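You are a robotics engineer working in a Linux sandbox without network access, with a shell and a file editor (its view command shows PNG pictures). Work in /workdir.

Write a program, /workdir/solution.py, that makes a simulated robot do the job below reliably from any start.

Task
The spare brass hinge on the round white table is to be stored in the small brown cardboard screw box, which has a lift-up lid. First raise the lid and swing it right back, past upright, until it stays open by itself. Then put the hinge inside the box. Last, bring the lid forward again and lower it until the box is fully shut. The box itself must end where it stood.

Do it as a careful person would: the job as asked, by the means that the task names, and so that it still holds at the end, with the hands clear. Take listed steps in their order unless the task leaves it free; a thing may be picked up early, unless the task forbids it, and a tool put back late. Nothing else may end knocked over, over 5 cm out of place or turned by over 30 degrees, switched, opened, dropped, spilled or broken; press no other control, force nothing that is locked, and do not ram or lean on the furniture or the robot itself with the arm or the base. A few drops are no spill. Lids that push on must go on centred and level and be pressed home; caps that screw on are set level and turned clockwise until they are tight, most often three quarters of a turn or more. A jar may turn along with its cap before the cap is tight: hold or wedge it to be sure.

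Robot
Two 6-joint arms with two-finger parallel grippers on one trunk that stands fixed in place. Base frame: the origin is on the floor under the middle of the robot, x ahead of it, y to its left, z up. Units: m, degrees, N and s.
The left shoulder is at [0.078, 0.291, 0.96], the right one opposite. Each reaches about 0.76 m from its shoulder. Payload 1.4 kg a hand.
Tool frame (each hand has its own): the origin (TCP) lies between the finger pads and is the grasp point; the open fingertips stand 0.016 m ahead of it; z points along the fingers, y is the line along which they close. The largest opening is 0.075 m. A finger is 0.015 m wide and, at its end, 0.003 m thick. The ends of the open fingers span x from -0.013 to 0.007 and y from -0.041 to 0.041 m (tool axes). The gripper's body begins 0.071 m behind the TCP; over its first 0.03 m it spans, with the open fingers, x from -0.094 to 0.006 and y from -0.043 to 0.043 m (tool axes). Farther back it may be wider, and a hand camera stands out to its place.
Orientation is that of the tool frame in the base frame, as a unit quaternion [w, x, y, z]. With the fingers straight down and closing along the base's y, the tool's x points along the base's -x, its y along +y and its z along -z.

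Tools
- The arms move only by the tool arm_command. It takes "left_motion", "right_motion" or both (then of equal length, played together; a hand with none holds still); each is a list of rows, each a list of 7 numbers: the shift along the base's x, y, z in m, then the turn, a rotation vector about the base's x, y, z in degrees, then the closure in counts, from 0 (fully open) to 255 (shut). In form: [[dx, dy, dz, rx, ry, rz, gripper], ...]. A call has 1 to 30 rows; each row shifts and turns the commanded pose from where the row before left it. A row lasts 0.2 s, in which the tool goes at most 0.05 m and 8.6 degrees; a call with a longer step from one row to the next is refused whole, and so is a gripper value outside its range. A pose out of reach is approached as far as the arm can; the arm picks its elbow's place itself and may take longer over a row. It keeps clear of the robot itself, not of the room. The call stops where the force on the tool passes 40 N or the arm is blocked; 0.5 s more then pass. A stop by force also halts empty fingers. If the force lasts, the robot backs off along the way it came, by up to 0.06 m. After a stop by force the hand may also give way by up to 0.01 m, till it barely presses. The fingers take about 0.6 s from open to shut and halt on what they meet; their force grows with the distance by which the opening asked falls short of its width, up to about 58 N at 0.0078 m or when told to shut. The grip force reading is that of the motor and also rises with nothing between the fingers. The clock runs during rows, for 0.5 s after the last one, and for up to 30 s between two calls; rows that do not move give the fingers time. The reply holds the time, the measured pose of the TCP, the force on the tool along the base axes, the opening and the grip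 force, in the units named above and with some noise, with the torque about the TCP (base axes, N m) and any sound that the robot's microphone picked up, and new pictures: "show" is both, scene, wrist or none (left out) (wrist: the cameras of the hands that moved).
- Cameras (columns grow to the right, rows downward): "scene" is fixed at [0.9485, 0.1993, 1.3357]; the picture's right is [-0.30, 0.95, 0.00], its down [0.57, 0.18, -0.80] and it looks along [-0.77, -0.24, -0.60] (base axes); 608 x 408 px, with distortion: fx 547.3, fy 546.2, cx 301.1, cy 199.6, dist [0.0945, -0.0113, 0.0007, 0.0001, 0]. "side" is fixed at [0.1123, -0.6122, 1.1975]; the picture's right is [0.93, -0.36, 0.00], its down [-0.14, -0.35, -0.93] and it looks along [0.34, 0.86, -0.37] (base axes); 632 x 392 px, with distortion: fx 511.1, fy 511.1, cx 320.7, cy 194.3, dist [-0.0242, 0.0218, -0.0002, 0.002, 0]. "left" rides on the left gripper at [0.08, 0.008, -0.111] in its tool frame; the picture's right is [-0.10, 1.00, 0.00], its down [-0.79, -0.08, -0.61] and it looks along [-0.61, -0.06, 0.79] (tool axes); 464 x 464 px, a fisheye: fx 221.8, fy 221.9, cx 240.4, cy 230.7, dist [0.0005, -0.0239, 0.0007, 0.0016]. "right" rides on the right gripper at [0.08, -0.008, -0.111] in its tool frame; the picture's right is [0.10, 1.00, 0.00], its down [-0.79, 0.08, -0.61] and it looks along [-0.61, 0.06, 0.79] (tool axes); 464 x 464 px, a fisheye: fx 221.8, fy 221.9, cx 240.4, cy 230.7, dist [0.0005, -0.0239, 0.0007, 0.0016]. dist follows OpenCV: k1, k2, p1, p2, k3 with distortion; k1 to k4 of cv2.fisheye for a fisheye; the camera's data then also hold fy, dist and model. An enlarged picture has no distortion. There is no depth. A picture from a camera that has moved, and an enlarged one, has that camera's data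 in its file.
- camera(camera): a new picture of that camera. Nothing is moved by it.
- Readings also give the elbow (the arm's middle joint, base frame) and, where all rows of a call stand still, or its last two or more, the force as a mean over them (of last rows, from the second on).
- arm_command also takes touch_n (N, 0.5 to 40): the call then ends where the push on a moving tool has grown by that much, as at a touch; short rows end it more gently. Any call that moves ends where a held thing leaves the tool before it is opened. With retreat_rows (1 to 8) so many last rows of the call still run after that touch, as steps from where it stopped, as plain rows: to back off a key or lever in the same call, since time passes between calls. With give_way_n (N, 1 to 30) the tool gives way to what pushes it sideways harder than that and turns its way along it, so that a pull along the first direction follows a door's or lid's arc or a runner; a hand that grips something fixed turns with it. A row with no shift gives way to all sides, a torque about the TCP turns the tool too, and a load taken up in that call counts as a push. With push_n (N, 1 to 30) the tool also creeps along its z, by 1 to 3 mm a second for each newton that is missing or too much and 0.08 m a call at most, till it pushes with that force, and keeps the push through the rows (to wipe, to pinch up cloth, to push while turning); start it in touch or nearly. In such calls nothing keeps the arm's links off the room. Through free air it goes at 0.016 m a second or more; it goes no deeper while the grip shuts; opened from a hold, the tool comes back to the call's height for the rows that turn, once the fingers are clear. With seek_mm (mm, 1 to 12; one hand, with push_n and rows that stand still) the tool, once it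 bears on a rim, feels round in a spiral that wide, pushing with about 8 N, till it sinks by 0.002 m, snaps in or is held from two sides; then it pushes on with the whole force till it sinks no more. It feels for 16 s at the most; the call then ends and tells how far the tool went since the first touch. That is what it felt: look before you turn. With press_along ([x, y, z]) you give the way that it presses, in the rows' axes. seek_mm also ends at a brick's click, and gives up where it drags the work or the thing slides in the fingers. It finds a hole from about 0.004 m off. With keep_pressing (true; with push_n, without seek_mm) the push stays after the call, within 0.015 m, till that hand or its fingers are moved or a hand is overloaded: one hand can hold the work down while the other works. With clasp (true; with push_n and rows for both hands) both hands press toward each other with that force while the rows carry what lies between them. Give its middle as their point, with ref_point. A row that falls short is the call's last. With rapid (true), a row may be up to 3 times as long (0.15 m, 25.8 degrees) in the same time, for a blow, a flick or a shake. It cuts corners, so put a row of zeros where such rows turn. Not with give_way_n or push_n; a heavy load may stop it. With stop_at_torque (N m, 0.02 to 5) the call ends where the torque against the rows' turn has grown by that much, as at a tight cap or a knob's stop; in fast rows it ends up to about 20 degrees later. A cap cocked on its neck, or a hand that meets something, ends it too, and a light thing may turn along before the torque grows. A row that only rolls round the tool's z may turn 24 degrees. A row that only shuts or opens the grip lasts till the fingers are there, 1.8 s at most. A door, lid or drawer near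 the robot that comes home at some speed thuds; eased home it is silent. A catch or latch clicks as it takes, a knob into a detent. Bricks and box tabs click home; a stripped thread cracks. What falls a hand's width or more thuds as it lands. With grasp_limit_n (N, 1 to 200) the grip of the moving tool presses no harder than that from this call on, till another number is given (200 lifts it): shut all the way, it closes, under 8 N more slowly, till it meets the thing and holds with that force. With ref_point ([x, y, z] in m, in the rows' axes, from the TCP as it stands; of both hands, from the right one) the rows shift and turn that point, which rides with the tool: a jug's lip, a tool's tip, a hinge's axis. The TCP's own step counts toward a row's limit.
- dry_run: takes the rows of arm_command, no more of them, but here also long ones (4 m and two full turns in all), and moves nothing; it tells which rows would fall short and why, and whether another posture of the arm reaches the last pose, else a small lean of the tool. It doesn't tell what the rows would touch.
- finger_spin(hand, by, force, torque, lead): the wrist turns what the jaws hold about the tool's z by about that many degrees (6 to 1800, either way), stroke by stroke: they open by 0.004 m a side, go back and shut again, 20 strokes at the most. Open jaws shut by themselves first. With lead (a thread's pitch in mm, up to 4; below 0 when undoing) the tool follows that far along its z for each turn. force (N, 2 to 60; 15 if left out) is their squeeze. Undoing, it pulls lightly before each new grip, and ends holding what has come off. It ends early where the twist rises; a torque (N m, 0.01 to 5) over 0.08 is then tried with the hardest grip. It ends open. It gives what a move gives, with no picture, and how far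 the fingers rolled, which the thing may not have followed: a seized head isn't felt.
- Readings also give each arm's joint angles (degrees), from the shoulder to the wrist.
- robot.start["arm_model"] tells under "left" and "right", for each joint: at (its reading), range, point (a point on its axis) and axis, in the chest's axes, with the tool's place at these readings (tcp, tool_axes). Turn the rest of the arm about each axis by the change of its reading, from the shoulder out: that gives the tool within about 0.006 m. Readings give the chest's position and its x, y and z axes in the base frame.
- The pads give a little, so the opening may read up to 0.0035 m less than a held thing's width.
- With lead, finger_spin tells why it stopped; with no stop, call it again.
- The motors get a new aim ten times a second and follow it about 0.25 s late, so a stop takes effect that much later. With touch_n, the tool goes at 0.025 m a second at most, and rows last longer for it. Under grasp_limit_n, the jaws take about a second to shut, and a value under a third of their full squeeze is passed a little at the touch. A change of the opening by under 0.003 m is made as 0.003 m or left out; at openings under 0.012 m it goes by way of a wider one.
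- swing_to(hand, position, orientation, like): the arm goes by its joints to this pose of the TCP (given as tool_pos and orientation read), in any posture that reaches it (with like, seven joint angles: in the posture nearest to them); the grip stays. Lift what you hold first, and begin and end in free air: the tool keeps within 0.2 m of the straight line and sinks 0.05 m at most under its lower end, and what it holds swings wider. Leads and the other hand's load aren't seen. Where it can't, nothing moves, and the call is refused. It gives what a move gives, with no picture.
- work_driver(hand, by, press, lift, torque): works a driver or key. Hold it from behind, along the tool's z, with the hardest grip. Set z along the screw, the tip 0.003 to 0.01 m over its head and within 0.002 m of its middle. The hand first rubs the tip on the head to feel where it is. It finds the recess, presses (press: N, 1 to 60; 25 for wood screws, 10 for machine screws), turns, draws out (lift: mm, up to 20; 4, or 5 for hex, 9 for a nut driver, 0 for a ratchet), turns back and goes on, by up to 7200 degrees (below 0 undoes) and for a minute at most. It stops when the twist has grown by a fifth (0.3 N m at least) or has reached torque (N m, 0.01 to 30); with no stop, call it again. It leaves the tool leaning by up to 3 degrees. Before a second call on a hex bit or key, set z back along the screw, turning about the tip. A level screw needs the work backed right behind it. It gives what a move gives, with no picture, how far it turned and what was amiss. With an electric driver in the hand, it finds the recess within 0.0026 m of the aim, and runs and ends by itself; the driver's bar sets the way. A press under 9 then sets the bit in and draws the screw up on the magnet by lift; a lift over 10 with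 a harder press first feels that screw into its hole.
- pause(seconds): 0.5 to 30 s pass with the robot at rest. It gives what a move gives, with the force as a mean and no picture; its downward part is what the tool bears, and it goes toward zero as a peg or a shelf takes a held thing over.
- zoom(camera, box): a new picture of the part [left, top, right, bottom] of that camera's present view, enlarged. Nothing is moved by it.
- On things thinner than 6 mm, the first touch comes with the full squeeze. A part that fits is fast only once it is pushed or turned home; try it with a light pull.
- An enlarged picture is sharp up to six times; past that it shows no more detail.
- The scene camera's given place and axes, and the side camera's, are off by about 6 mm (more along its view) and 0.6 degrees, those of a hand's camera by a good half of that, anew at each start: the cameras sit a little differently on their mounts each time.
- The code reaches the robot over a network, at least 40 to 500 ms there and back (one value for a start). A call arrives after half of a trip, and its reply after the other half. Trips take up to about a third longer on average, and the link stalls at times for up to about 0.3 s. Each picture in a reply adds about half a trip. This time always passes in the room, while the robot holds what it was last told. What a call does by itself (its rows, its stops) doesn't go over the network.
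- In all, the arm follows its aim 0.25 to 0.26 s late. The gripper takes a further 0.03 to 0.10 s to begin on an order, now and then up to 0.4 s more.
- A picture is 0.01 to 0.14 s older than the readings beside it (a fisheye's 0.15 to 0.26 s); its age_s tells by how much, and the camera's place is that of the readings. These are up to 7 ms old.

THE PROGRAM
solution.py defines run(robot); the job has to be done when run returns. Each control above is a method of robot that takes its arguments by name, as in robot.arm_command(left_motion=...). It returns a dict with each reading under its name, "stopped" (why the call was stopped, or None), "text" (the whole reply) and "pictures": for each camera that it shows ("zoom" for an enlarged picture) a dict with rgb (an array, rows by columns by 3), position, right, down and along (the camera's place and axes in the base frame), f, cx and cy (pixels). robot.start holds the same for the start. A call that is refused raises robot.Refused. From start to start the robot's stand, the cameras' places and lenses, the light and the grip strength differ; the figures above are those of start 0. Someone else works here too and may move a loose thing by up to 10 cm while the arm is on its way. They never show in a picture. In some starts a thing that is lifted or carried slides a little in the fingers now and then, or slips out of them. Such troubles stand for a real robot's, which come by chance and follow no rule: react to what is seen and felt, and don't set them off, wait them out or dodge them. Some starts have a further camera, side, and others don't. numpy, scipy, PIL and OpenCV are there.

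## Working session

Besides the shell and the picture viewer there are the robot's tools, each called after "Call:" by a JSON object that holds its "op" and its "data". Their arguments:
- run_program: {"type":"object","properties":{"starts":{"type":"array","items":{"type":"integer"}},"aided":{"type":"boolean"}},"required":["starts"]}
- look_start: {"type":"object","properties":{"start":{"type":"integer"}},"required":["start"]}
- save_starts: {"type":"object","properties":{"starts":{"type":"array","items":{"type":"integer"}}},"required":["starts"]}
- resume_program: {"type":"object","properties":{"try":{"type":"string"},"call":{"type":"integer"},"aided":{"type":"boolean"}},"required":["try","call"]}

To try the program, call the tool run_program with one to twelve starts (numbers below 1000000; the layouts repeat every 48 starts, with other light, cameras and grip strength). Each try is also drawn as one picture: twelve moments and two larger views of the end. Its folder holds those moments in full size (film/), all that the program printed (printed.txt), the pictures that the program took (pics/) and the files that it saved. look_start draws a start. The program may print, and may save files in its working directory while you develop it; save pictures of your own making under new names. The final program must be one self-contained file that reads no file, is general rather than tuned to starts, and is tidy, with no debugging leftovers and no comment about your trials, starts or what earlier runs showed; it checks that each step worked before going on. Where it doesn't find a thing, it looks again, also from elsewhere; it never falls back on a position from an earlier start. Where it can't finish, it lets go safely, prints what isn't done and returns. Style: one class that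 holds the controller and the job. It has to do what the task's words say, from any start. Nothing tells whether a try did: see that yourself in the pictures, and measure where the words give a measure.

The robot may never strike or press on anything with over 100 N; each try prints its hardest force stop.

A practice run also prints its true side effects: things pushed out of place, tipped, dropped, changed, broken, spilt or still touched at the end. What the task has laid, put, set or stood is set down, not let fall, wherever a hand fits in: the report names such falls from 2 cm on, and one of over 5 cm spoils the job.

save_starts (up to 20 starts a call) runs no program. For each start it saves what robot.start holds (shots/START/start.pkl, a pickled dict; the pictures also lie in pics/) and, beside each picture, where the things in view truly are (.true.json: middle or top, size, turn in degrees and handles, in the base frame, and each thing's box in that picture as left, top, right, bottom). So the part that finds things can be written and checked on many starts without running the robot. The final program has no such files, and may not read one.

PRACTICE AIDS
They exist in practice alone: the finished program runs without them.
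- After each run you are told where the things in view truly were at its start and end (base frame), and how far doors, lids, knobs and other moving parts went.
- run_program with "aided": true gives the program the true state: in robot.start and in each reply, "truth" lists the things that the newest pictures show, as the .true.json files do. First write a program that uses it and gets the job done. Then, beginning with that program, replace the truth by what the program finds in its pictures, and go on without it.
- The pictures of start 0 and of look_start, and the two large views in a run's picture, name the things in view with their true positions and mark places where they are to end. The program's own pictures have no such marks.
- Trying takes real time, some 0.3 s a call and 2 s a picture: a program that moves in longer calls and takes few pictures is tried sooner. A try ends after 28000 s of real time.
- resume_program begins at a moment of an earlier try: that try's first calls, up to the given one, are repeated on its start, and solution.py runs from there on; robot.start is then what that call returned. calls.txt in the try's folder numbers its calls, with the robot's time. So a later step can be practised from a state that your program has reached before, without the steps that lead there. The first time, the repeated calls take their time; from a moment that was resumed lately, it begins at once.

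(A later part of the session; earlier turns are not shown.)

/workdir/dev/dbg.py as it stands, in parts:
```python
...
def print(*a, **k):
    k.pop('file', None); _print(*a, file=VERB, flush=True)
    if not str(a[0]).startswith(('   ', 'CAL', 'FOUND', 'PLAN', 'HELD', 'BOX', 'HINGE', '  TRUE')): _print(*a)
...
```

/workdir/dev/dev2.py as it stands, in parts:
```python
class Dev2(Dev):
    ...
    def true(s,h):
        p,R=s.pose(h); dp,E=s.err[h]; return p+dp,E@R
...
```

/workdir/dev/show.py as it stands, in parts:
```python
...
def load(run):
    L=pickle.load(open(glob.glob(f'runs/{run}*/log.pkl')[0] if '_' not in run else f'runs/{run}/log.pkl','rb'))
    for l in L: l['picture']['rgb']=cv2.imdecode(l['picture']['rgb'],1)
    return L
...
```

View /workdir/pics/m1.png

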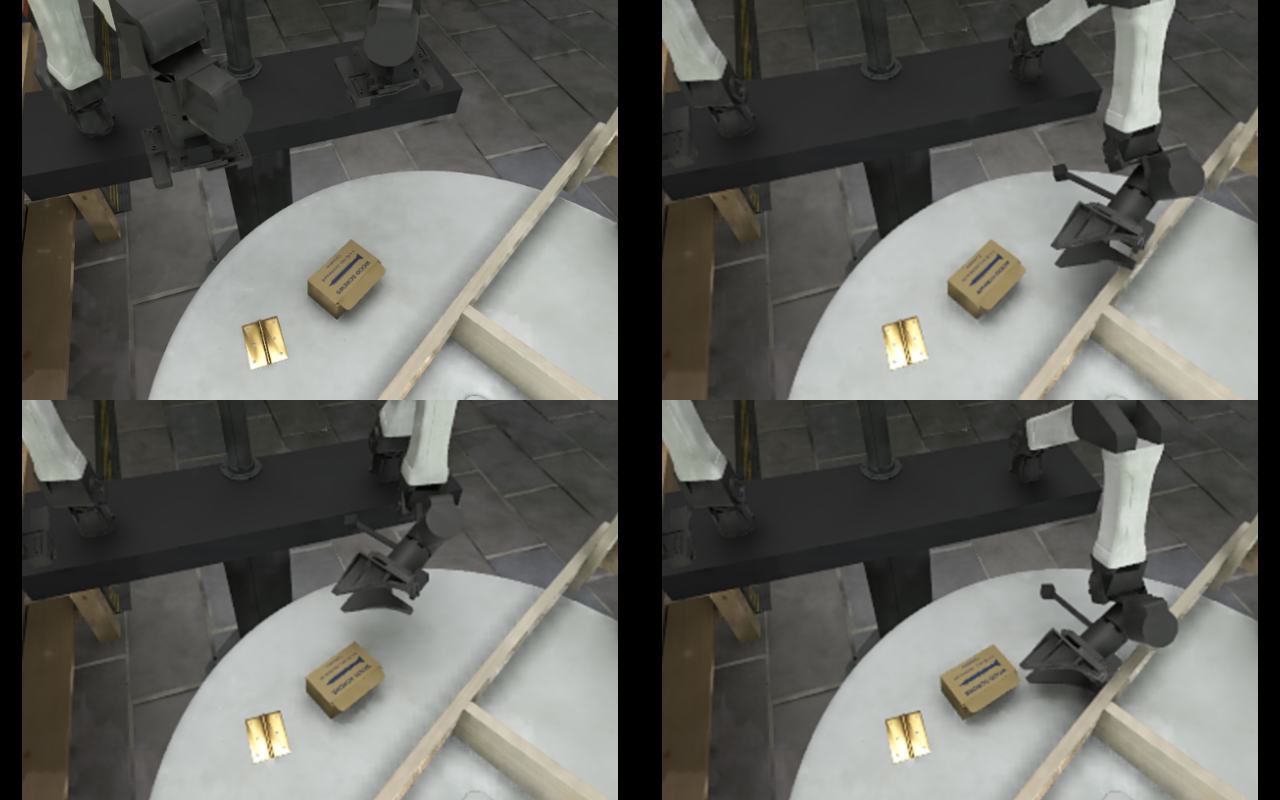

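```bash
cd /workdir; python3 - <<'E'
import glob,re,numpy as np
for f in sorted(glob.glob('runs/0[23]*_start*/verbose.txt'))+sorted(glob.glob('runs/04*_start*/verbose.txt')):
    L=open(f).read().split('\n')
    box=[l for l in L if l.startswith('BOX')]
    st=[i for i,l in enumerate(L) if l.startswith('STROKE')]
    if not box or not st: continue
    out=[]
    for l in L[st[0]:st[0]+22]:
        m=re.match(r'\s+go (\w) t=\d+ \[(.*?)\] err \[(.*?)\].*lag \[(.*?)\] Fz (\S+)',l)
        if m:
            p=np.array(m[2].split(),float); e=np.array(m[3].split(),float); lag=np.array(m[4].split(),float)
            if p[0]>30: out.append('%.0f/%.1f'%(np.linalg.norm(e),abs(lag).max()))
    c=[l for l in L[st[0]:st[0]+22] if 'corr' in l]
    print(f[5:-12].ljust(14),box[0][4:36].ljust(33),L[st[0]][7:].ljust(20),c[0].split('[')[1][:-2].ljust(18) if c else '',' '.join(out))
E
```

```text
024_start14    [0.385, 0.025, 0.733] yaw 29.9 -  left (70, 62) 6       31.1 -19.1   0.9  2/1.0 3/0.0 4/1.5 1/1.4 4/1.5 5/1.5
024_start16    [0.452, 0.068, 0.718] yaw 29.7 -  left (70, 68) 17     -11.5   3.1   2.5  2/1.4 1/0.4 1/0.4 2/0.7
024_start19    [0.411, 0.062, 0.719] yaw 30.0 -  left (70, 68) 7      -6.5 -7.7  7.2     1/1.0 1/1.3 2/0.6 1/0.5 2/0.4
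024_start21    [0.382, -0.206, 0.716] yaw -14.4  left (70, 68) 26      5.   7.9 -3.7     2/0.6 1/0.8 2/0.9 1/0.9
030_start8     [0.458, 0.069, 0.716] yaw 30.0 -  left (70, 68) 18      2.5 -5.  -8.7     1/1.8 2/0.9 2/2.0 2/2.4
031_start12    [0.468, 0.062, 0.713] yaw 30.3 -  left (70, 68) 20       6.2 -17.1 -13.8  4/0.3 2/0.9 2/1.1 1/0.6
031_start17    [0.393, -0.208, 0.717] yaw -14.9  right (70, 68) 18     9.1 -1.6  5.2     2/0.6 1/0.7 1/0.7 2/1.0 35/4.5
033_start30    [0.371, -0.2, 0.707] yaw -15.2 -  left (70, 68) 25      -0.9   3.4 -17.2  1/0.8 1/0.9 2/0.9 1/0.8
033_start31    [0.359, 0.013, 0.719] yaw 30.9 -  left (62, 50) 9      -0.3  1.7  5.9     2/0.3 1/0.6 1/1.0 1/0.6 1/0.4
033_start32    [0.396, 0.061, 0.718] yaw 29.9 -  left (70, 62) 6      -19.6   3.2   9.1  1/1.0 1/0.7 1/0.6 1/0.6 2/0.6
033_start33    [0.386, -0.205, 0.722] yaw -15.2  left (70, 68) 20     -3.1 18.5 14.5     1/1.1 2/1.0 2/1.1 2/1.3
033_start34    [0.369, 0.015, 0.724] yaw 30.1 -  left (68, 55) 7       4.3 -8.6  3.8     2/0.7 3/0.8 1/0.7 2/0.4 1/0.6
033_start35    [0.407, 0.071, 0.709] yaw 29.7 -  left (70, 68) 6        3.9  -2.8 -15.8  2/0.9 1/0.7 1/0.5 1/0.6
034_start30    [0.371, -0.2, 0.707] yaw -15.2 -  left (70, 68) 25      -1.1   3.8 -17.   1/1.1 1/0.9 1/0.6 1/0.9
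034_start31    [0.359, 0.013, 0.72] yaw 30.9 -0  left (62, 50) 9      0.3 1.7 6.         2/1.1 2/0.4 3/0.6 2/0.4 3/0.8
034_start34    [0.369, 0.015, 0.724] yaw 30.1 -  left (68, 55) 7       4.8 -8.   3.8     2/0.6 1/0.4 2/0.6 2/0.4 1/0.5
035_start0     [0.47, 0.08, 0.717] yaw 29.8 0.6  left (70, 68) 21     7.  8.5 8.3        1/0.9 1/0.7 1/0.6 1/0.7
035_start1     [0.376, -0.197, 0.713] yaw -15.4  left (70, 68) 23     -6.3  4.9 -6.      2/0.5 1/0.9 2/0.7 1/0.9
035_start2     [0.355, 0.022, 0.705] yaw 29.9 -  left (62, 50) 7      -5.6  9.9 -3.7     2/0.9 2/0.2 2/0.4 1/0.6 3/0.2
035_start3     [0.402, 0.064, 0.706] yaw 30.3 -  left (70, 62) 6       -3.1 -12.3 -23.9  1/0.5 1/1.0 1/0.7 1/1.0 2/0.8
036_start0     [0.47, 0.08, 0.717] yaw 29.8 0.6  left (70, 68) 21     7.4 8.4 8.         1/0.8 1/0.7 1/0.4 0/0.6
036_start16    [0.452, 0.068, 0.718] yaw 29.7 -  left (70, 68) 17     -11.5   2.9   2.7  1/2.2 0/1.0 1/0.5 2/0.6
036_start4     [0.449, 0.07, 0.71] yaw 30.5 -0.  left (70, 68) 15     -12.5  10.8  -1.4  1/0.5 1/0.6 2/0.7 2/1.0
036_start8     [0.458, 0.069, 0.716] yaw 30.0 -  left (70, 68) 17      1.7 -4.9 -8.8     3/1.2 1/0.5 1/0.8 1/0.6
037_start60    [0.465, 0.071, 0.722] yaw 30.1 -  left (70, 68) 19     10.5 -7.8 -6.3     1/0.5 1/0.8 2/0.4 1/0.5
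037_start61    [0.37, -0.207, 0.704] yaw -14.8   left (70, 68) 26       3.5  -5.4 -25.   1/0.7 1/0.9 3/0.6 1/1.0
037_start62    [0.363, 0.02, 0.722] yaw 30.3 -0  left (62, 50) 10      7.1 -8.3 -9.3     2/0.4 2/0.3 1/0.4 2/0.5 2/0.9
037_start63    [0.402, 0.068, 0.706] yaw 30.0 -  left (70, 62) 7       -3.6   0.8 -12.8  2/1.0 2/0.5 1/0.9 1/0.8 2/0.6
037_start64    [0.468, 0.065, 0.722] yaw 30.7 -  left (70, 68) 19     -1.4 -5.4  6.4     4/1.3 1/0.5 1/0.6 1/0.5
037_start65    [0.376, -0.203, 0.725] yaw -15.3  left (70, 68) 20      5.1 -4.8 -3.5     2/1.0 2/0.5 1/0.6 1/0.6
037_start66    [0.35, 0.013, 0.723] yaw 29.9 -0  left (62, 50) 9      -11.3   1.    8.2  3/0.7 3/0.2 2/0.6 2/0.5 2/0.5
037_start67    [0.41, 0.074, 0.711] yaw 30.0 -0  left (70, 68) 6      -2.1  3.4 -1.4     1/0.9 1/0.9 1/0.5 3/0.9
037_start68    [0.449, 0.057, 0.722] yaw 30.7 0  left (70, 68) 15     -22.2   0.7  12.1  2/0.5 1/0.6 3/0.3 2/0.3
037_start69    [0.366, -0.193, 0.715] yaw -14.6  left (70, 68) 25     -13.5  15.6  -3.7  2/0.5 1/0.9 1/1.1 2/0.8
037_start70    [0.339, 0.027, 0.738] yaw 30.5 -  left (62, 50) 7      -17.5  17.1  21.2  3/0.4 2/0.6 1/0.6 1/0.7 1/0.3
037_start71    [0.415, 0.069, 0.72] yaw 30.5 -0  left (70, 68) 7       3.4 -0.4  2.9     2/0.5 2/0.5 2/0.7 2/0.4
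039_start1003  [0.417, 0.077, 0.721] yaw 29.4 -  left (70, 68) 9      17.8 -1.3  1.2     2/0.5 3/0.8 1/0.5 1/0.8
040_start1003  [0.417, 0.078, 0.721] yaw 29.4 0  left (70, 68) 9      18.  -0.5  1.3     3/0.7 4/0.7 2/0.2 3/0.3 1/0.6 1/0.5
040_start13    [0.375, -0.194, 0.715] yaw -15.0  left (70, 68) 25       4.9   8.1 -14.2  2/1.0 2/0.7 1/0.7 1/0.9
040_start23    [0.413, 0.07, 0.711] yaw 30.4 0.  left (70, 68) 7       3.2  2.8 -5.5     1/0.7 1/0.6 1/1.0 1/1.2
040_start41    [0.411, 0.077, 0.716] yaw 30.1 0  left (70, 68) 7      1.  8.8 2.5        2/1.0 1/0.6 1/0.6 1/0.5
040_start50    [0.365, 0.024, 0.726] yaw 30.2 0  left (68, 55) 6       3.8  7.2 16.3     2/0.6 1/1.1 2/0.3 1/0.6 2/0.7
040_start59    [0.345, 0.056, 0.691] yaw 29.6 0  right (62, 50) 6      2/0.6 55/0.6 1/1.7 2/2.5 55/2.3 2/1.7
040_start8     [0.458, 0.069, 0.716] yaw 30.0 0  left (70, 68) 17      2.2 -5.4 -9.2     2/0.9 1/0.6 1/0.7 1/0.6
041_start12    [0.494, 0.051, 0.711] yaw 26.9 0  left (70, 68) 29     25.7 -9.4 -4.2     36/4.2 4/0.7 3/0.9 4/1.0 1/0.9 0/0.6
041_start13    [0.39, -0.223, 0.744] yaw -15.0   right (70, 68) 16     13.6 -10.1  17.5  3/1.2 3/0.7 1/0.7 3/0.9 2/0.9
041_start14    [0.398, 0.018, 0.733] yaw 33.4 0  left (70, 62) 7       25.2 -10.3  22.7  2/0.5 7/0.0 5/1.4 5/1.5 6/1.3
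041_start59    [0.44, 0.077, 0.723] yaw 32.5 0.  left (70, 68) 11      28.5 -13.5  -3.9  3/0.7 2/1.4 2/0.4 1/0.8
042_start12    [0.491, 0.059, 0.718] yaw 26.8 0  left (70, 68) 29     25.2  1.7  3.      32/3.8 63/8.3 34/9.0 58/0.0 54/0.0 112/0.0 14/1.1
042_start13    [0.376, -0.202, 0.707] yaw -14.9  left (70, 68) 24       7.7   0.7 -22.5  3/0.7 0/1.0 1/0.7 1/1.0
042_start14    [0.371, 0.031, 0.709] yaw 33.4 0  left (62, 50) 8       14.   -1.1 -22.8  3/0.3 1/0.4 1/0.8 1/1.2 2/0.6
042_start59    [0.422, 0.082, 0.708] yaw 32.4 0  left (70, 68) 7       15.9   0.2 -19.1  1/1.4 2/0.5 2/0.6 1/0.9 2/0.5
```

```bash
cd /workdir; python3 - <<'E'
import glob,re,numpy as np
allE=[]
for f in sorted(glob.glob('runs/03[1-9]*_start*/verbose.txt'))+sorted(glob.glob('runs/04*_start*/verbose.txt')):
    L=open(f).read().split('\n')
    big=[]
    for i,l in enumerate(L):
        m=re.match(r'\s+go (\w) t=\d+ \[(.*?)\] err \[(.*?)\].*lag \[(.*?)\] Fz (\S+)',l)
        if m:
            e=np.linalg.norm(np.array(m[3].split(),float))
            failed='FAIL' in L[i+1]
            if not failed: allE.append(e)
            if e>7 and not failed: big.append(l)
    if big:
        print(f,len(big))
        for l in big[:4]: print(l[:170])
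print(np.percentile(allE,[50,90,99]))
E
grep -n "Setback" -A12 runs/042_start12/verbose.txt | sed -n '/held thing/,$p' | cut -c1-170 | head -40
```

```text
runs/031_start12/verbose.txt 8
   go r t=104 [ -78.1 -243.7   58.6] err [-4.   0.7 -6.1] [0.  1.1 0.1] lag [ 0.1 -1.4  0.3  0.1  0.1  0.4] Fz -2.7 gap 0.0057
   go r t=109 [  -5.1 -115.   106.1] err [-4.2 -1.1 -5.8] [ 0.2  0.8 -0.2] lag [ 0.4 -0.8 -0.5 -0.1 -0.  -0.3] Fz -1.4 gap 0.0057
   go r t=116 [-1.8  2.1 89.7] err [-5.5 -0.7 -5.6] [0.2 1.  0. ] lag [ 0.3  1.  -1.3  0.2  0.8  0.3] Fz 0.6 gap 0.0057
   go r t=244 [ -36.6 -182.8   58.6] err [-5.7  0.3 -8.5] [-0.1  1.7 -0.1] lag [-0.2 -1.9  0.7 -0.4 -0.5 -0.4] Fz -2.2 gap 0.0057
runs/031_start17/verbose.txt 3
   go r t=38 [ 48.7 -84.9  79.1] err [  7.5 -25.   23.4] [-0.1  0.3 -3.9] lag [ 4.2  3.9  1.  -4.5 -0.6  0.5] Fz 10.0 gap 0.0749
   go r t=40 [ 44.2 -69.9  65. ] err [ 21.2 -24.   19.2] [-1.  -4.3 -3.4] lag [ 3.7  4.   1.7 -0.8 -0.4  0.6] Fz 9.5 gap 0.0749
   go l t=341 [11.3 43.5 90.2] err [-0.1  0.8  7.1] [-0.9 -0.7 -0.3] lag [-0.1  1.5 -1.2  1.1  0.4 -0.8] Fz 4.0 gap 0.0749
runs/032_start12/verbose.txt 8
   go r t=109 [ -22.2 -147.5   58.6] err [-5.2  1.8 -9.5] [0.3 1.4 0.1] lag [ 0.1 -1.6 -0.3  0.3  0.4  0.2] Fz -2.8 gap 0.0057
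   go r t=112 [ -22.2 -147.5   68.6] err [-6.5 -1.1 17.8] [ 9.7 -3.6 21.3] lag [0. 0. 0. 0. 0. 0.] Fz -0.1 gap 0.0
   go r t=119 [ -39.3 -156.   160. ] err [ 2.6 -0.7  9.2] [-0.1 -1.5  0. ] lag [-0.1  1.2 -0.6  0.8 -0.1 -0.2] Fz 0.9 gap 0.013
   go r t=156 [ -31.8 -138.    58.6] err [-4.7 -1.2 -8.5] [ 0.1  1.1 -0.2] lag [ 0.  -1.4 -0.1  0.5 -0.3  0.3] Fz -2.8 gap 0.0057
runs/032_start3/verbose.txt 9
   go r t=55 [ -22.8 -161.5   58. ] err [-3.7 -0.6 -6. ] [-0.2  1.  -0.1] lag [ 0.1 -1.3  0.1  0.4 -0.   0.2] Fz -2.9 gap 0.0059
   go r t=168 [  32.8 -116.7   68.7] err [ -4.2  -1.2 -15.6] [ 0.   1.3 -0.2] lag [-0.1 -1.6  0.9 -0.6 -0.2  0.1] Fz -2.3 gap 0.0056
   go r t=240 [  37.4 -116.1   58.7] err [-5.9 -1.7 -9.1] [-0.3  1.8 -0.3] lag [-0.1 -1.9  0.8 -0.6 -0.6  0.2] Fz -2.6 gap 0.0056
   go r t=242 [  37.4 -116.1   68.7] err [ -5.9  -0.7 -18.8] [-0.3  1.8 -0.3] lag [-0.2 -1.9  0.9 -0.7 -0.6  0.1] Fz -3.4 gap 0.0056
runs/033_start32/verbose.txt 2
   go r t=108 [  26.2 -187.6   68.6] err [ -3.7   1.7 -10.5] [ 0.2  1.3 -0.2] lag [-0.3 -1.2  0.5 -0.5  0.4  0. ] Fz -0.9 gap 0.0282
   go r t=206 [  -6.4 -117.6  107.9] err [-3.9 -0.6 -6.2] [-0.1  1.1 -0.2] lag [-0.2 -1.3  0.2 -0.7 -0.4 -0.4] Fz -3.3 gap 0.0056
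runs/033_start34/verbose.txt 1
   go r t=112 [  -6.1 -118.5  105.3] err [-3.7 -0.8 -6. ] [-0.   0.9  0.1] lag [ 0.3 -1.2 -0.1 -0.1  0.5 -0.1] Fz -2.0 gap 0.0058
runs/033_start35/verbose.txt 3
   go l t=92 [ -4.8   3.7 137.7] err [-4.3  3.5 -4.9] [ 0.8  0.2 -0.1] lag [-0.3  0.6 -0.7 -0.3 -0.6 -0.6] Fz 0.0 gap 0.0749
   go r t=189 [   1.9 -194.6   58. ] err [-5.7  0.4 -7.2] [0.2 1.6 0.1] lag [ 0.2 -1.6  0.1 -0.3  0.5  0.3] Fz -3.4 gap 0.0059
   go r t=193 [  -3.3 -119.5  106.1] err [-5.7  0.3 -5.1] [0.1 0.8 0. ] lag [ 0.1 -0.6 -0.8 -0.   0.6  0.2] Fz -2.2 gap 0.0059
runs/034_start30/verbose.txt 1
   go l t=362 [11.3 43.5 90.2] err [ 1.1 -1.8  9. ] [-0.8 -1.  -0.6] lag [-0.3  1.4 -0.3  0.   0.2 -0.3] Fz 4.5 gap 0.0749
runs/034_start34/verbose.txt 1
   go r t=192 [ 11.8 -37.9  90.1] err [2.  0.7 8.8] [ 0.7  0.2 -0.1] lag [ 0.2  1.   0.7 -2.   0.4  0.1] Fz 3.6 gap 0.0749
runs/035_start0/verbose.txt 11
   go r t=94 [ -30.2 -174.5   58.7] err [-6.5  0.2 -6.9] [0.1 1.6 0. ] lag [-0.  -1.3  0.2 -0.3 -0.1  0.4] Fz -2.3 gap 0.0055
   go r t=100 [  -6.4 -120.3  107.4] err [-4.2 -0.1 -6.5] [-0.2  1.2 -0.1] lag [-0.3 -1.2  0.3 -0.8 -0.5 -0.3] Fz -1.7 gap 0.0055
   go r t=103 [ -5.4 -93.1 108.4] err [-5.3 -0.5 -7.7] [ 0.   1.2 -0.1] lag [ 0.3 -1.1 -0.5 -0.4  0.4  0.3] Fz -2.4 gap 0.0055
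   go r t=127 [ -5.8  -0.7 160. ] err [-3.2 -0.4 -6.8] [-0.2  1.   0.1] lag [ 0.2 -0.9 -1.   0.3 -0.  -0.1] Fz -2.9 gap 0.013
runs/035_start1/verbose.txt 3
   go r t=248 [ -3.9  -3.  109.8] err [-3.4 -4.5 -4.2] [-0.5  1.3 -0.4] lag [ 0.7  0.3 -0.7 -1.1  0.6  0.3] Fz -0.7 gap 0.0057
   go r t=251 [-3.9 -3.  95.8] err [-3.7 -4.4 -4.9] [-0.7  1.1 -0.5] lag [ 0.5  0.2  0.1 -0.8  0.2 -0.1] Fz 2.1 gap 0.0057
   go l t=329 [11.3 43.5 90.2] err [ 1.4 -3.4  7.7] [-1.  -0.8 -0.7] lag [-0.4  0.9  0.1  0.6  0.4 -0.9] Fz 4.3 gap 0.0749
runs/035_start2/verbose.txt 1
   go r t=275 [-1.6  0.4 95.4] err [-4.9 -1.5 -7. ] [-0.2  1.1 -0.1] lag [ 0.   0.1 -0.1 -0.3  0.1  0.2] Fz 0.2 gap 0.0056
runs/035_start3/verbose.txt 4
   go r t=113 [ -34.1 -168.3   58. ] err [-5.6  0.7 -7.3] [-0.1  1.2 -0.1] lag [ 0.1 -1.1 -0.6  0.7  0.1  0.1] Fz -3.1 gap 0.0056
   go r t=121 [  -6.2 -118.9  106.4] err [-4.4 -0.  -6.5] [ 0.1  1.  -0.2] lag [ 0.2 -1.2  0.  -0.5  0.5 -0.5] Fz -1.1 gap 0.0056
   go l t=195 [11.8 37.9 90.1] err [-0.7 -5.5 17.7] [-3.5 -1.3 -2.2] lag [-0.2  1.9 -0.2  2.1  2.2 -0.8] Fz 7.8 gap 0.0746
   go l t=233 [11.3 43.5 90.2] err [-0.  -0.9  7.5] [-1.3 -0.8 -0.6] lag [-0.1  1.4 -0.6  0.7  0.5 -0.5] Fz 5.6 gap 0.0749
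runs/036_start0/verbose.txt 5
   go r t=126 [  -4.8 -230.3   58.4] err [-5.8  0.6 -8.3] [0.5 1.3 0.1] lag [-0.1 -1.2 -1.2  0.3  0.   0.2] Fz -3.8 gap 0.0053
   go r t=134 [  -7.3 -124.   106.7] err [-3.6 -0.5 -7.9] [-0.3  1.2 -0.4] lag [-0.3 -1.3 -0.  -0.2 -0.8 -0.6] Fz -2.2 gap 0.0053
   go r t=261 [ -46.4 -113.5   58.4] err [-4.6  0.  -6.5] [0.1 0.8 0. ] lag [ 0.3 -1.1 -1.2  0.6  0.4  0.3] Fz -3.2 gap 0.0055
   go r t=272 [-2.4 -4.  95.5] err [-4.7 -2.6 -5.6] [-0.2  1.  -0.2] lag [ 0.1  0.6 -0.3 -0.6 -0.2  0.3] Fz 0.9 gap 0.0053
runs/036_start16/verbose.txt 3
   go r t=118 [ -16.1 -173.3   58.6] err [-4.1  0.1 -6.9] [-0.   0.9  0. ] lag [ 0.1 -1.1 -0.5  0.7 -0.4  0.4] Fz -3.0 gap 0.0058
   go r t=126 [  -5.7 -114.7  107.2] err [-4.  -1.  -6.8] [-0.2  1.1 -0. ] lag [ 0.3 -1.3  0.2 -0.7 -0.3 -0.1] Fz -3.7 gap 0.0058
   go r t=293 [  -7.1 -124.2  108.4] err [-4.5  1.1 -7.7] [-0.3  1.  -0.1] lag [-0.  -1.  -0.4 -0.1 -0.7 -0.4] Fz -1.2 gap 0.0053
runs/036_start4/verbose.txt 7
   go r t=132 [ -27.7 -160.4   58.7] err [-7.3  1.9 -7.8] [0.4 1.5 0.1] lag [ 0.2 -1.1 -0.7  0.2  0.1  0.3] Fz -2.7 gap 0.0056
   go r t=199 [ -27.2 -144.3   58.7] err [ -7.7   1.5 -10.1] [-0.   1.9  0.2] lag [ 0.1 -1.7 -0.  -0.2  0.2  0.3] Fz -2.8 gap 0.0056
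   go r t=206 [  -5.8 -119.3  108.5] err [-2.8 -0.9 -6.6] [-0.3  1.2 -0. ] lag [-0.2 -1.7  1.1 -1.2 -0.6 -0.2] Fz -1.6 gap 0.0056
   go r t=210 [ -8.1 -69.7 109.3] err [-3.  -1.9 -7.8] [-0.3  1.2  0. ] lag [ 0.4 -1.7  0.8 -1.   0.2  0.5] Fz -1.7 gap 0.0056
runs/036_start8/verbose.txt 4
   go r t=133 [ -25.  -173.7   58.7] err [-6.7 -0.5 -8.9] [ 0.1  1.3 -0. ] lag [ 0.2 -1.2 -0.5  0.5  0.   0.2] Fz -1.9 gap 0.0056
   go r t=142 [  -7.  -118.9  107.5] err [-4.6 -0.3 -7.2] [-0.2  1.2 -0.1] lag [-0.2 -1.2  0.  -0.6 -0.5 -0.3] Fz -2.4 gap 0.0056
   go r t=161 [-20.8 -97.1 160.1] err [-4.2 -1.8 -5.5] [-0.   0.7  0.2] lag [ 0.  -0.6 -0.8  0.6 -0.1  0.1] Fz -1.5 gap 0.0129
   go r t=244 [  -4.  -122.8  105.4] err [-4.5 -1.2 -7.4] [-0.1  1.4  0. ] lag [ 0.1 -1.5  0.5 -1.1  0.3 -0. ] Fz -1.7 gap 0.0053
runs/037_start60/verbose.txt 2
   go r t=130 [ -23.  -168.    58.7] err [ -8.3   0.1 -10.6] [ 0.1  2.  -0.2] lag [-0.1 -1.7 -0.2 -0.3 -0.3 -0.3] Fz -3.5 gap 0.0056
   go r t=140 [  -5.8 -120.4  108.2] err [-4.2  0.5 -7. ] [ 0.   1.1 -0.1] lag [-0.2 -1.2  0.1 -0.5 -0.3 -0.4] Fz -1.5 gap 0.0056
runs/037_start61/verbose.txt 1
   go l t=179 [11.3 43.5 90.2] err [ 0.3 -0.6  8.3] [-0.7 -0.6 -0.6] lag [-0.2  1.5 -0.4 -0.3  0.3 -0.3] Fz 3.9 gap 0.075
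runs/037_start63/verbose.txt 1
   go r t=133 [  51.2 -148.6   58.6] err [-6.7 -0.2 -9.6] [0.  1.6 0. ] lag [-0.2 -1.4 -0.2  0.1 -0.1  0.3] Fz -2.9 gap 0.0054
runs/037_start64/verbose.txt 2
   go r t=146 [  -2.4 -119.2  107.4] err [-2.9  1.1 -8. ] [ 0.4  1.  -0. ] lag [ 0.2 -1.4  0.1 -0.2  0.9  0.2] Fz -1.2 gap 0.0057
   go r t=154 [ 1.5  1.3 94.5] err [-2.2  0.8 -9.1] [ 0.5  0.6 -0. ] lag [ 0.3  0.6 -2.1  1.2  1.1  0.2] Fz -0.2 gap 0.0057
runs/037_start66/verbose.txt 2
   go r t=181 [  9.2 -95.3 113.2] err [  4.5  51.5 -18.7] [-0.  0. -0.] lag [ 0.2  0.4  1.1 -1.7 -0.2  0.2] Fz 3.3 gap 0.0748
   go l t=209 [11.8 37.9 90.1] err [-0.1 -4.3  7.7] [-2.3 -0.7 -1. ] lag [-0.1  0.5 -0.2  1.8  1.1 -0.4] Fz 5.3 gap 0.0748
runs/037_start67/verbose.txt 1
   go r t=101 [ -24.9 -181.4   58. ] err [-6.6 -0.9 -7.4] [-0.2  1.7  0.1] lag [-0.1 -1.5  0.1 -0.2 -0.1  0.4] Fz -3.0 gap 0.0056
runs/037_start68/verbose.txt 4
   go r t=74 [ -25.9 -176.8   68.6] err [-3.1  0.8 -7. ] [ 0.1  0.7 -0.1] lag [-0.2 -0.8 -0.4  0.1  0.2  0.1] Fz -0.6 gap 0.028
   go r t=96 [ -29.1 -174.7   58.6] err [-3.4  1.  -7.6] [ 0.2  1.2 -0.1] lag [ 0.1 -1.8  0.  -0.2  0.3  0.1] Fz -3.3 gap 0.0056
   go r t=102 [  -4.7 -115.4  106.7] err [-3.9 -0.  -6.6] [ 0.1  1.  -0.1] lag [ 0.2 -1.1 -0.1 -0.4 -0.2 -0.3] Fz -1.2 gap 0.0056
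   go l t=174 [11.3 43.5 90.2] err [ 0.5 -3.5  7.3] [-1.1 -0.7 -1.1] lag [-0.3  1.2  0.2 -0.2  0.7 -0.2] Fz 5.5 gap 0.0748
runs/037_start69/verbose.txt 1
   go l t=164 [11.3 43.5 90.2] err [ 0.4 -1.4  8.2] [-0.9 -0.5 -0.5] lag [-0.2  1.3 -0.3  0.   0.5 -0.6] Fz 4.4 gap 0.075
runs/037_start70/verbose.txt 1
   go l t=169 [12.2 33.  89.4] err [ 1.6 -4.3  6. ] [-1.5 -0.7 -0.6] lag [-0.2  0.9 -0.1  0.7  0.4 -0.1] Fz 5.2 gap 0.0749
runs/037_start71/verbose.txt 1
   go r t=109 [  -4.9 -115.9  105.5] err [-4.1 -0.9 -7.1] [-0.1  1.   0. ] lag [ 0.2 -1.2 -0.2 -0.2  0.3 -0.1] Fz -1.8 gap 0.0058
runs/039_start1003/verbose.txt 1
   go r t=147 [ 25.5 188.7 160. ] err [-15.    2.2  -0.1] [ 0.2  3.3 -0.1] lag [ 0.   0.2  0.6  3.1 -0.2  0.1] Fz -4.5 gap 0.0126
runs/040_start1003/verbose.txt 1
   go r t=105 [  -8.  -117.2  109.3] err [-4.2 -1.1 -6.6] [-0.   0.8 -0.2] lag [ 0.3 -1.  -0.4  0.   0.4 -0.4] Fz -2.8 gap 0.0057
runs/040_start13/verbose.txt 1
   go l t=168 [11.3 43.5 90.2] err [ 2.3 -0.9  8. ] [-0.3 -0.8 -0.3] lag [-0.2  1.4  0.1 -1.  -0.1  0.1] Fz 3.4 gap 0.0748
runs/040_start23/verbose.txt 1
   go r t=107 [  -6.1 -119.8  106.9] err [-3.   0.8 -6.4] [-0.2  1.  -0. ] lag [ 0.  -1.5  0.5 -0.7  0.2 -0.4] Fz -1.3 gap 0.0057
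runs/040_start41/verbose.txt 1
   go r t=121 [ -19.9 -178.8   58.6] err [-8.3  0.4 -7. ] [ 0.1  2.  -0.3] lag [ 0.1 -1.5  0.2 -0.7 -0.1 -0.1] Fz -2.8 gap 0.0057
runs/040_start59/verbose.txt 8
   go r t=31 [  43.7 -158.5  132.5] err [  4.2  48.4 -25.8] [-0. -0.  0.] lag [-0.1  0.6  0.1 -0.3 -0.3  0.2] Fz 1.0 gap 0.075
   go r t=48 [  46.7 -157.5  133.3] err [  4.2  48.4 -25.9] [ 0. -0.  0.] lag [ 0.1 -0.3  2.3 -1.2 -0.4 -0.2] Fz 0.4 gap 0.075
   go r t=104 [  43.1 -157.2  132.8] err [  4.   48.4 -25.8] [0. 0. 0.] lag [ 0.2  0.8 -0.3 -0.3 -0.3  0.2] Fz 1.2 gap 0.075
   go r t=124 [  42.7 -150.4  135.1] err [ 2.7 -0.9  6.6] [-0.2 -0.7 -0. ] lag [-0.  -0.8  2.5 -1.5  0.3  0. ] Fz 0.2 gap 0.075
runs/040_start8/verbose.txt 2
   go r t=128 [ -25.1 -173.9   58.7] err [-4.3 -1.1 -6.5] [-0.3  1.  -0.3] lag [-0.1 -1.2  0.   0.3 -0.1  0.1] Fz -2.2 gap 0.0056
   go r t=137 [  -6.7 -119.1  107.6] err [-4.3  0.  -8. ] [-0.2  1.   0. ] lag [-0.3 -1.2 -0.2 -0.2 -0.5 -0.2] Fz -1.2 gap 0.0056
runs/041_start12/verbose.txt 6
   go l t=22 [ 48.6 114.9 108.7] err [ 8.3 -2.8 34.9] [-5.1 -6.6 -2.8] lag [0.4 3.5 0.1 4.2 3.7 0.4] Fz 15.2 gap 0.0739
   go r t=133 [ -16.9 -170.8   58.4] err [-7.4  0.  -9.9] [-0.1  1.9 -0.1] lag [ 0.2 -1.7  0.1 -0.5 -0.2  0.2] Fz -4.0 gap 0.0055
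   go r t=141 [  -6.3 -123.4  108. ] err [-3.7 -1.7 -7.4] [-0.1  1.2 -0.2] lag [-0.  -1.4  0.3  0.1 -0.5 -0.2] Fz -1.3 gap 0.0056
   go r t=219 [  -7.5 -178.5   68.7] err [ 0.   5.2 -4.7] [ 0.1  0.6 -0.1] lag [-0.4 -0.4  1.5 -1.1  0.1 -0.4] Fz 0.0 gap 0.0284
runs/041_start14/verbose.txt 6
   go l t=46 [ 49.8 113.4 117.9] err [ 1.  -6.1 32.8] [-6.6 -8.9 -4.1] lag [ 0.1  2.8 -1.   9.2  3.1  0.4] Fz 21.5 gap 0.0735
   go l t=67 [ 49.8 113.4 117.9] err [ 1.9 -5.7 32.2] [-6.3 -8.8 -3.7] lag [ 0.2  2.8 -1.   8.9  2.9  0.5] Fz 20.6 gap 0.0735
   go l t=95 [50.1 57.9 75. ] err [-4.2  2.2 -6.4] [ 0.7  0.8 -0.2] lag [-0.4 -0.4  0.2  0.8  0.2 -0.3] Fz 5.1 gap 0.075
   go r t=189 [  38.5 -164.8  172.3] err [ -0.1   0.2 -55. ] [0. 0. 0.] lag [-0.2  0.8 -0.8  0.5 -0.1  0.1] Fz 0.1 gap 0.0275
runs/041_start59/verbose.txt 2
   go r t=112 [ -33.4 -162.9   58.7] err [-8.   0.9 -7. ] [0.2 1.3 0. ] lag [ 0.2 -0.9 -1.   0.6  0.5  0.3] Fz -3.1 gap 0.0056
   go r t=120 [  -7.2 -118.3  107.6] err [-4.5  0.2 -5.7] [0.  0.9 0.1] lag [-0.2 -1.  -0.1 -0.4 -0.3 -0.1] Fz -1.9 gap 0.0056
runs/042_start12/verbose.txt 57
   go l t=21 [ 48.6 114.9 108.7] err [ 8.5 -4.4 30.7] [-4.2 -5.9 -2.1] lag [ 0.1  3.1  0.2  3.8  2.7 -0. ] Fz 12.5 gap 0.0741
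   go l t=25 [48.6 84.9 78.7] err [39.2 -3.4 49.6] [ -6.1 -12.4   2.7] lag [2.2 4.9 1.3 8.3 0.5 1.5] Fz 16.2 gap 0.0738
   go l t=28 [25.1 86.9 48.9] err [57.4 -7.6 70.6] [ -8.8 -19.7   4.6] lag [ 2.7  6.7  1.2 12.7 -0.6  3. ] Fz 24.2 gap 0.0731
   go l t=32 [ 4.7 90.2 24.4] err [ 73.3 -12.6  86.5] [-11.5 -26.9   5.8] lag [ 3.1  7.2  1.8 18.6 -1.5  5.1] Fz 27.2 gap 0.0728
runs/042_start13/verbose.txt 1
   go l t=166 [11.3 43.5 90.2] err [ 1.  -0.2  7.9] [-0.5 -0.7 -0.4] lag [-0.1  1.5 -0.4 -0.4  0.1 -0.2] Fz 4.4 gap 0.0748
runs/042_start59/verbose.txt 3
   go r t=76 [ -25.2 -167.6  118.6] err [-3.3  0.1 -6.3] [0.1 0.8 0.1] lag [-0.2  0.1 -0.5  0.8  0.3  0.5] Fz 0.9 gap 0.0276
   go r t=112 [  -5.5 -115.   106.8] err [-5.1  0.1 -5.7] [ 0.3  1.2 -0.2] lag [ 0.3 -1.1 -0.  -0.6  0.1 -0.4] Fz -0.9 gap 0.0058
   go r t=152 [-9.5 -0.2 93.7] err [-5.2 -0.6 -5.5] [-0.4  1.1 -0.1] lag [-0.3 -1.  -0.2  0.1  0.1 -0.4] Fz -1.6 gap 0.0127
[ 2.25831796  5.83514512 19.38499367]
142:Setback: the right arm stopped: stopped in row 7 (right hand): the held thing left the tool; the commanded pose is now the measured one.
143-   go r t=241 [ -27.6 -140.8  107. ] err [-0.4 -1.5 -1.1] [0.2 0.3 0.1] lag [ 0.5 -0.9  0.6  0.2  0.7  0.6] Fz -1.1 gap 0.013
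144-   go r t=243 [ -28.  -142.3  160. ] err [-0.9 -0.7 -0.5] [-0.1  0.3  0.1] lag [ 0.2 -0.8 -0.3  0.   0.3  0.4] Fz -2.0 gap 0.013
145-   go r t=247 [-340.  -288.5  276.5] err [-3.3  0.6 -0.6] [-0.3  0.3  0.1] lag [-0.1 -0.2 -0.8  0.4 -0.7 -0.1] Fz -2.1 gap 0.013
146-  TRUE let go lid [150.0] [3.6] box [[0.459, 0.056, 0.745], 110.0, 0] hinge [[0.507, -0.07, 0.723], 90.0, 0]
147-BOX [0.491, 0.059, 0.718] yaw 26.8 151.0 None off [0. 0.]
148-   go r t=252 [ -4.9  -0.8 138.1] err [ 0.8 -1.1  1.5] [-0.1 -0.4 -0.1] lag [ 0.2  1.  -0.7 -0.  -0.6 -0.2] Fz -0.4 gap 0.013
149-   fit#30 box n=165 share 0.94 purity 0.96 [150.5]
150-   corr right [-4.8 -4.3  1. ] [-0.6 -2.4  1. ] tot [38.4 -8.3 -5.2] [-1.6 -1.2  9.7]
151-   BRASS False
152-   keep#31
153-   fit#32 box n=49 share 0.64 purity 1.00 [147.3]
154-   fit#33 hinge n=71 share 0.33 purity 0.93 []
--
187:Setback: the right arm stopped: stopped in row 20 (right hand): the held thing left the tool; the commanded pose is now the measured one.
188-   go r t=317 [ -22.3 -138.6  155. ] err [ 0.   1.5 -0.4] [0. 0. 0.] lag [-0.4 -0.7 -0.4  0.5 -0.4 -0.4] Fz -1.8 gap 0.013
189-   go r t=321 [-345.6 -291.9  277.9] err [-0.8  0.6  3. ] [-0.3 -0.3  0.1] lag [-0.3 -0.2 -0.2 -0.   0.1  0.2] Fz -3.1 gap 0.013
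190-  TRUE let go lid [150.0] [3.6] box [[0.459, 0.056, 0.745], 110.0, 0] hinge [[0.507, -0.056, 0.723], -176.0, 0]
191-BOX [0.491, 0.059, 0.718] yaw 26.8 150.7 None off [0. 0.]
192-   go r t=326 [ -4.9  -0.8 138.1] err [-0.7 -0.3  1.9] [0.2 0.2 0.2] lag [ 0.3  1.  -0.5  0.   0.1 -0.1] Fz 0.8 gap 0.013
193-   fit#44 box n=167 share 0.93 purity 0.93 [150.6]
194-   corr right [ 0.3 -0.6 -0.2] [-0.   0.2  0.1] tot [37.8 -8.2 -4.8] [-1.3 -1.4  9.6]
195-   BRASS False
196-   keep#45
197-   fit#46 box n=52 share 0.67 purity 0.98 [149.6]
198-   fit#47 hinge n=71 share 0.34 purity 0.95 []
199-   fit#48 hinge n=59 share 0.40 purity 0.98 []
```

```bash
cd /workdir; ls shots | head -80 | tr '\n' ' '; python3 - <<'E'
import json,glob
for n in (0,1,2,3):
    f=glob.glob(f'shots/{n}/pics/*scene.true.json') or glob.glob(f'shots/{n}/**/*scene*.true.json',recursive=True)
    d=json.load(open(f[0]))
    print(n)
    for t in (d if isinstance(d,list) else d.get('things',d)): print('  ',str(t)[:230])
E
sed -n 1,40p runs/031_start17/verbose.txt | cut -c1-170
```

```text
0 1 10 11 12 13 14 15 16 17 18 19 2 20 21 22 23 24 25 26 27 28 29 3 30 31 32 33 34 35 36 37 38 39 4 40 41 42 43 44 45 46 47 48 49 5 50 51 52 53 54 55 56 57 58 59 6 7 8 9 0
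   {'name': 'screw box lid', 'centre': [0.458, 0.069, 0.771], 'handles': [[0.486, 0.085, 0.771]], 'moves': 'turns', 'axis': [0.5, -0.87, 0.0], 'pivot': [0.43, 0.053, 0.771], 'now': -0.0, 'shut_open': [0.0, 150.0], 'box': [277, 295, 3
   {'name': 'hinge', 'centre': [0.52, -0.076, 0.723], 'size': [0.034, 0.076, 0.007], 'yaw': 90.0, 'tilt': 0, 'foot_top_z': [0.72, 0.727], 'box': [183, 328, 230, 382]}
   {'name': 'brown screw box', 'centre': [0.46, 0.07, 0.745], 'size': [0.116, 0.07, 0.05], 'yaw': 120.0, 'tilt': 0, 'foot_top_z': [0.72, 0.77], 'box': [277, 313, 374, 375]}
   {'name': 'screw box flap', 'centre': [0.496, 0.091, 0.77], 'handles': [[0.506, 0.097, 0.769]], 'moves': 'turns', 'axis': [-0.5, 0.87, 0.0], 'pivot': [0.486, 0.085, 0.771], 'now': 4.0, 'shut_open': [90.0, 0.0], 'box': [289, 331, 37
1
   {'name': 'screw box lid', 'centre': [0.372, -0.204, 0.771], 'handles': [[0.404, -0.213, 0.771]], 'moves': 'turns', 'axis': [-0.26, -0.97, 0.0], 'pivot': [0.341, -0.196, 0.771], 'now': -0.0, 'shut_open': [0.0, 150.0], 'box': [301, 
   {'name': 'hinge', 'centre': [0.314, -0.351, 0.723], 'size': [0.034, 0.076, 0.007], 'yaw': 45.0, 'tilt': 0, 'foot_top_z': [0.72, 0.727], 'box': [223, 316, 260, 368]}
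   {'name': 'brown screw box', 'centre': [0.375, -0.205, 0.745], 'size': [0.116, 0.07, 0.05], 'yaw': 75.0, 'tilt': 0, 'foot_top_z': [0.72, 0.77], 'box': [301, 300, 391, 357]}
   {'name': 'screw box flap', 'centre': [0.415, -0.216, 0.77], 'handles': [[0.426, -0.219, 0.769]], 'moves': 'turns', 'axis': [0.26, 0.97, 0.0], 'pivot': [0.404, -0.213, 0.771], 'now': 4.0, 'shut_open': [90.0, 0.0], 'box': [318, 317,
2
   {'name': 'screw box lid', 'centre': [0.358, 0.019, 0.771], 'handles': [[0.386, 0.035, 0.771]], 'moves': 'turns', 'axis': [0.5, -0.87, 0.0], 'pivot': [0.33, 0.003, 0.771], 'now': -0.0, 'shut_open': [0.0, 150.0], 'box': [315, 219, 3
   {'name': 'hinge', 'centre': [0.42, -0.126, 0.723], 'size': [0.034, 0.076, 0.007], 'yaw': 90.0, 'tilt': 0, 'foot_top_z': [0.72, 0.727], 'box': [282, 293, 314, 330]}
   {'name': 'brown screw box', 'centre': [0.36, 0.02, 0.745], 'size': [0.116, 0.07, 0.05], 'yaw': 120.0, 'tilt': 0, 'foot_top_z': [0.72, 0.77], 'box': [314, 232, 367, 285]}
   {'name': 'screw box flap', 'centre': [0.396, 0.041, 0.77], 'handles': [[0.406, 0.046, 0.769]], 'moves': 'turns', 'axis': [-0.5, 0.87, 0.0], 'pivot': [0.386, 0.035, 0.771], 'now': 4.0, 'shut_open': [90.0, 0.0], 'box': [343, 233, 37
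3
   {'name': 'screw box lid', 'centre': [0.408, 0.069, 0.771], 'handles': [[0.436, 0.085, 0.771]], 'moves': 'turns', 'axis': [0.5, -0.87, 0.0], 'pivot': [0.38, 0.053, 0.771], 'now': -0.0, 'shut_open': [0.0, 150.0], 'box': [292, 272, 3
   {'name': 'hinge', 'centre': [0.47, -0.076, 0.723], 'size': [0.034, 0.076, 0.007], 'yaw': 90.0, 'tilt': 0, 'foot_top_z': [0.72, 0.727], 'box': [217, 319, 251, 368]}
   {'name': 'brown screw box', 'centre': [0.41, 0.07, 0.745], 'size': [0.116, 0.07, 0.05], 'yaw': 120.0, 'tilt': 0, 'foot_top_z': [0.72, 0.77], 'box': [292, 296, 382, 352]}
   {'name': 'screw box flap', 'centre': [0.446, 0.091, 0.77], 'handles': [[0.456, 0.096, 0.769]], 'moves': 'turns', 'axis': [-0.5, 0.87, 0.0], 'pivot': [0.436, 0.085, 0.771], 'now': 4.0, 'shut_open': [90.0, 0.0], 'box': [312, 304, 38
   go l t=5 [272.2 344.2 999.9] err [-0.2  3.4 -2.5] [0.3 0.5 0.2] lag [ 0.3  0.3 -0.7  0.6 -0.1  0. ] Fz -1.6 gap 0.0749
   fit#0 box n=83 share 0.55 purity 0.89 [-20.1]
   fit#1 box n=181 share 1.00 purity 1.00 [0.3]
   fit#2 box n=31 share 0.20 purity 0.78 [0.]
BOX [0.393, -0.208, 0.717] yaw -14.9 0.2771043841803769
   dry 1 ['every row is in reach']
STROKE right (70, 68) 18
   go r t=11 [ -49.9 -186.7  150. ] err [-1.4 -0.4 -0.1] [-0.1  0.2  0. ] lag [-0.2  0.8  0.3 -0.5  0.2  0.3] Fz 1.6 gap 0.0749
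CAL right [-0.4 -2.2 -3.5]
   go r t=17 [  48.7 -114.9  109. ] err [-0.2 -0.8 -1.6] [ 0.  -0.3 -0.1] lag [-0.   0.6  0.2  0.1 -0.2 -0.1] Fz 1.8 gap 0.0749
   fit#3 box n=93 share 0.58 purity 0.64 [2.]
   FAIL swing_lid the box was not seen where it was expected
Setback: the box was not seen where it was expected.
   go r t=22 [  43.7 -167.2  126.2] err [1.4 0.2 0.3] [ 0.1 -0.1 -0.2] lag [-0.2  0.7 -0.4  0.6  0.6 -0.6] Fz 1.9 gap 0.0749
   go r t=23 [  45.1 -167.   160. ] err [ 0.8 -0.4 -0.3] [-0.1 -0.3  0.1] lag [-0.2 -0.7 -0.2  0.5  0.3 -0.1] Fz -2.2 gap 0.0749
   go r t=26 [ -69.6 -178.3  282.7] err [ 1.8 -1.   0.3] [ 0.1 -0.4  0. ] lag [ 0.5 -0.7  0.6 -0.1  0.4  0.5] Fz 0.8 gap 0.0749
  TRUE let go lid [-0.0] [4.0] box [[0.375, -0.205, 0.745], 75.0, 0] hinge [[0.314, -0.351, 0.723], 45.0, 0]
   fit#4 box n=79 share 0.53 purity 0.86 [-19.4]
   fit#5 box n=181 share 1.00 purity 1.00 [0.3]
   fit#6 box n=30 share 0.17 purity 0.54 [0.1]
BOX [0.393, -0.208, 0.717] yaw -14.9 0.31424811017171533
   dry 1 ['every row is in reach']
STROKE right (70, 68) 18
CAL right [-0.4 -2.2 -3.5]
   go r t=35 [  48.7 -114.9  109.1] err [-1.5 -0.2 -1.4] [-0.1  0.6  0.2] lag [-0.2  0.3  0.7 -1.  -0.6  0.5] Fz 1.4 gap 0.0749
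   fit#7 box n=96 share 0.60 purity 0.66 [2.]
   corr right [ 9.1 -1.6  5.2] [-0.  -0.5 -3.8] tot [ 8.4 -3.9  5.2] [-0.2 -0.4 -3.8]
   go r t=38 [ 48.7 -84.9  79.1] err [  7.5 -25.   23.4] [-0.1  0.3 -3.9] lag [ 4.2  3.9  1.  -4.5 -0.6  0.5] Fz 10.0 gap 0.0749
   go r t=40 [ 44.2 -69.9  65. ] err [ 21.2 -24.   19.2] [-1.  -4.3 -3.4] lag [ 3.7  4.   1.7 -0.8 -0.4  0.6] Fz 9.5 gap 0.0749
   go r t=42 [ 34.1 -64.4  61.9] err [-2.6  2.1 -3.2] [-0.1  0.4  0.4] lag [-0.2  0.2  0.4 -0.2 -0.5  0.3] Fz 1.5 gap 0.0749
   go r t=44 [ 44.4 -77.9  74.2] err [0.1 0.1 1.2] [ 0.3 -0.2  0.1] lag [-0.2  0.3 -0.2 -0.3  0.6  0.3] Fz 2.7 gap 0.0749
   fit#8 box n=120 share 0.64 purity 0.74 [3.7]
   corr right [ 4.6 -1.4 -0.4] [ 0.4 -1.6 -1.2] tot [12.5 -6.4  4.8] [-0.1 -2.1 -5. ]
   go r t=47 [ 48.7 -69.9  79.1] err [-1.4 -3.5 -0. ] [ 0.5  0.8 -0.7] lag [ 0.9 -1.  -0.6 -0.9  0.6  0.4] Fz -3.5 gap 0.0749
   go r t=48 [ 49.5 -67.8  79.1] err [-2.1 -5.1  0.5] [ 0.5  1.4 -0.9] lag [ 1.2 -1.  -0.5 -1.6  0.5  0.5] Fz -1.3 gap 0.0749
   go r t=49 [ 50.3 -66.   78.8] err [-2.4 -5.7  1.2] [ 0.5  1.8 -1. ] lag [ 1.3 -1.  -0.4 -2.1  0.4  0.4] Fz -1.9 gap 0.0749
   go r t=51 [ 48.7 -44.9  79.1] err [-3.3 -1.5 -2.5] [-0.2  0.9  0.1] lag [ 0.4 -1.1  0.4 -1.3 -0.7  0.8] Fz -3.8 gap 0.0749
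   go r t=61 [-85.  -43.  137.1] err [-2.6  0.4 -2.7] [ 0.3 -0.1  0.1] lag [ 0.2  0.2 -0.1  0.4  0.6  0.2] Fz 0.9 gap 0.0749
   go r t=64 [ -71.5 -103.3  150.5] err [ 0.2 -1.2 -0.3] [0.1 0.1 0.2] lag [-0.   0.3 -0.  -0.3  0.1  0.4] Fz 0.7 gap 0.0749
   go r t=65 [  -2.7 -114.6  160.7] err [-0.  -0.8  0.8] [-0.1  0.2  0.3] lag [ 0.2  0.5  0.  -0.4 -0.6  0.6] Fz -0.6 gap 0.0749
```

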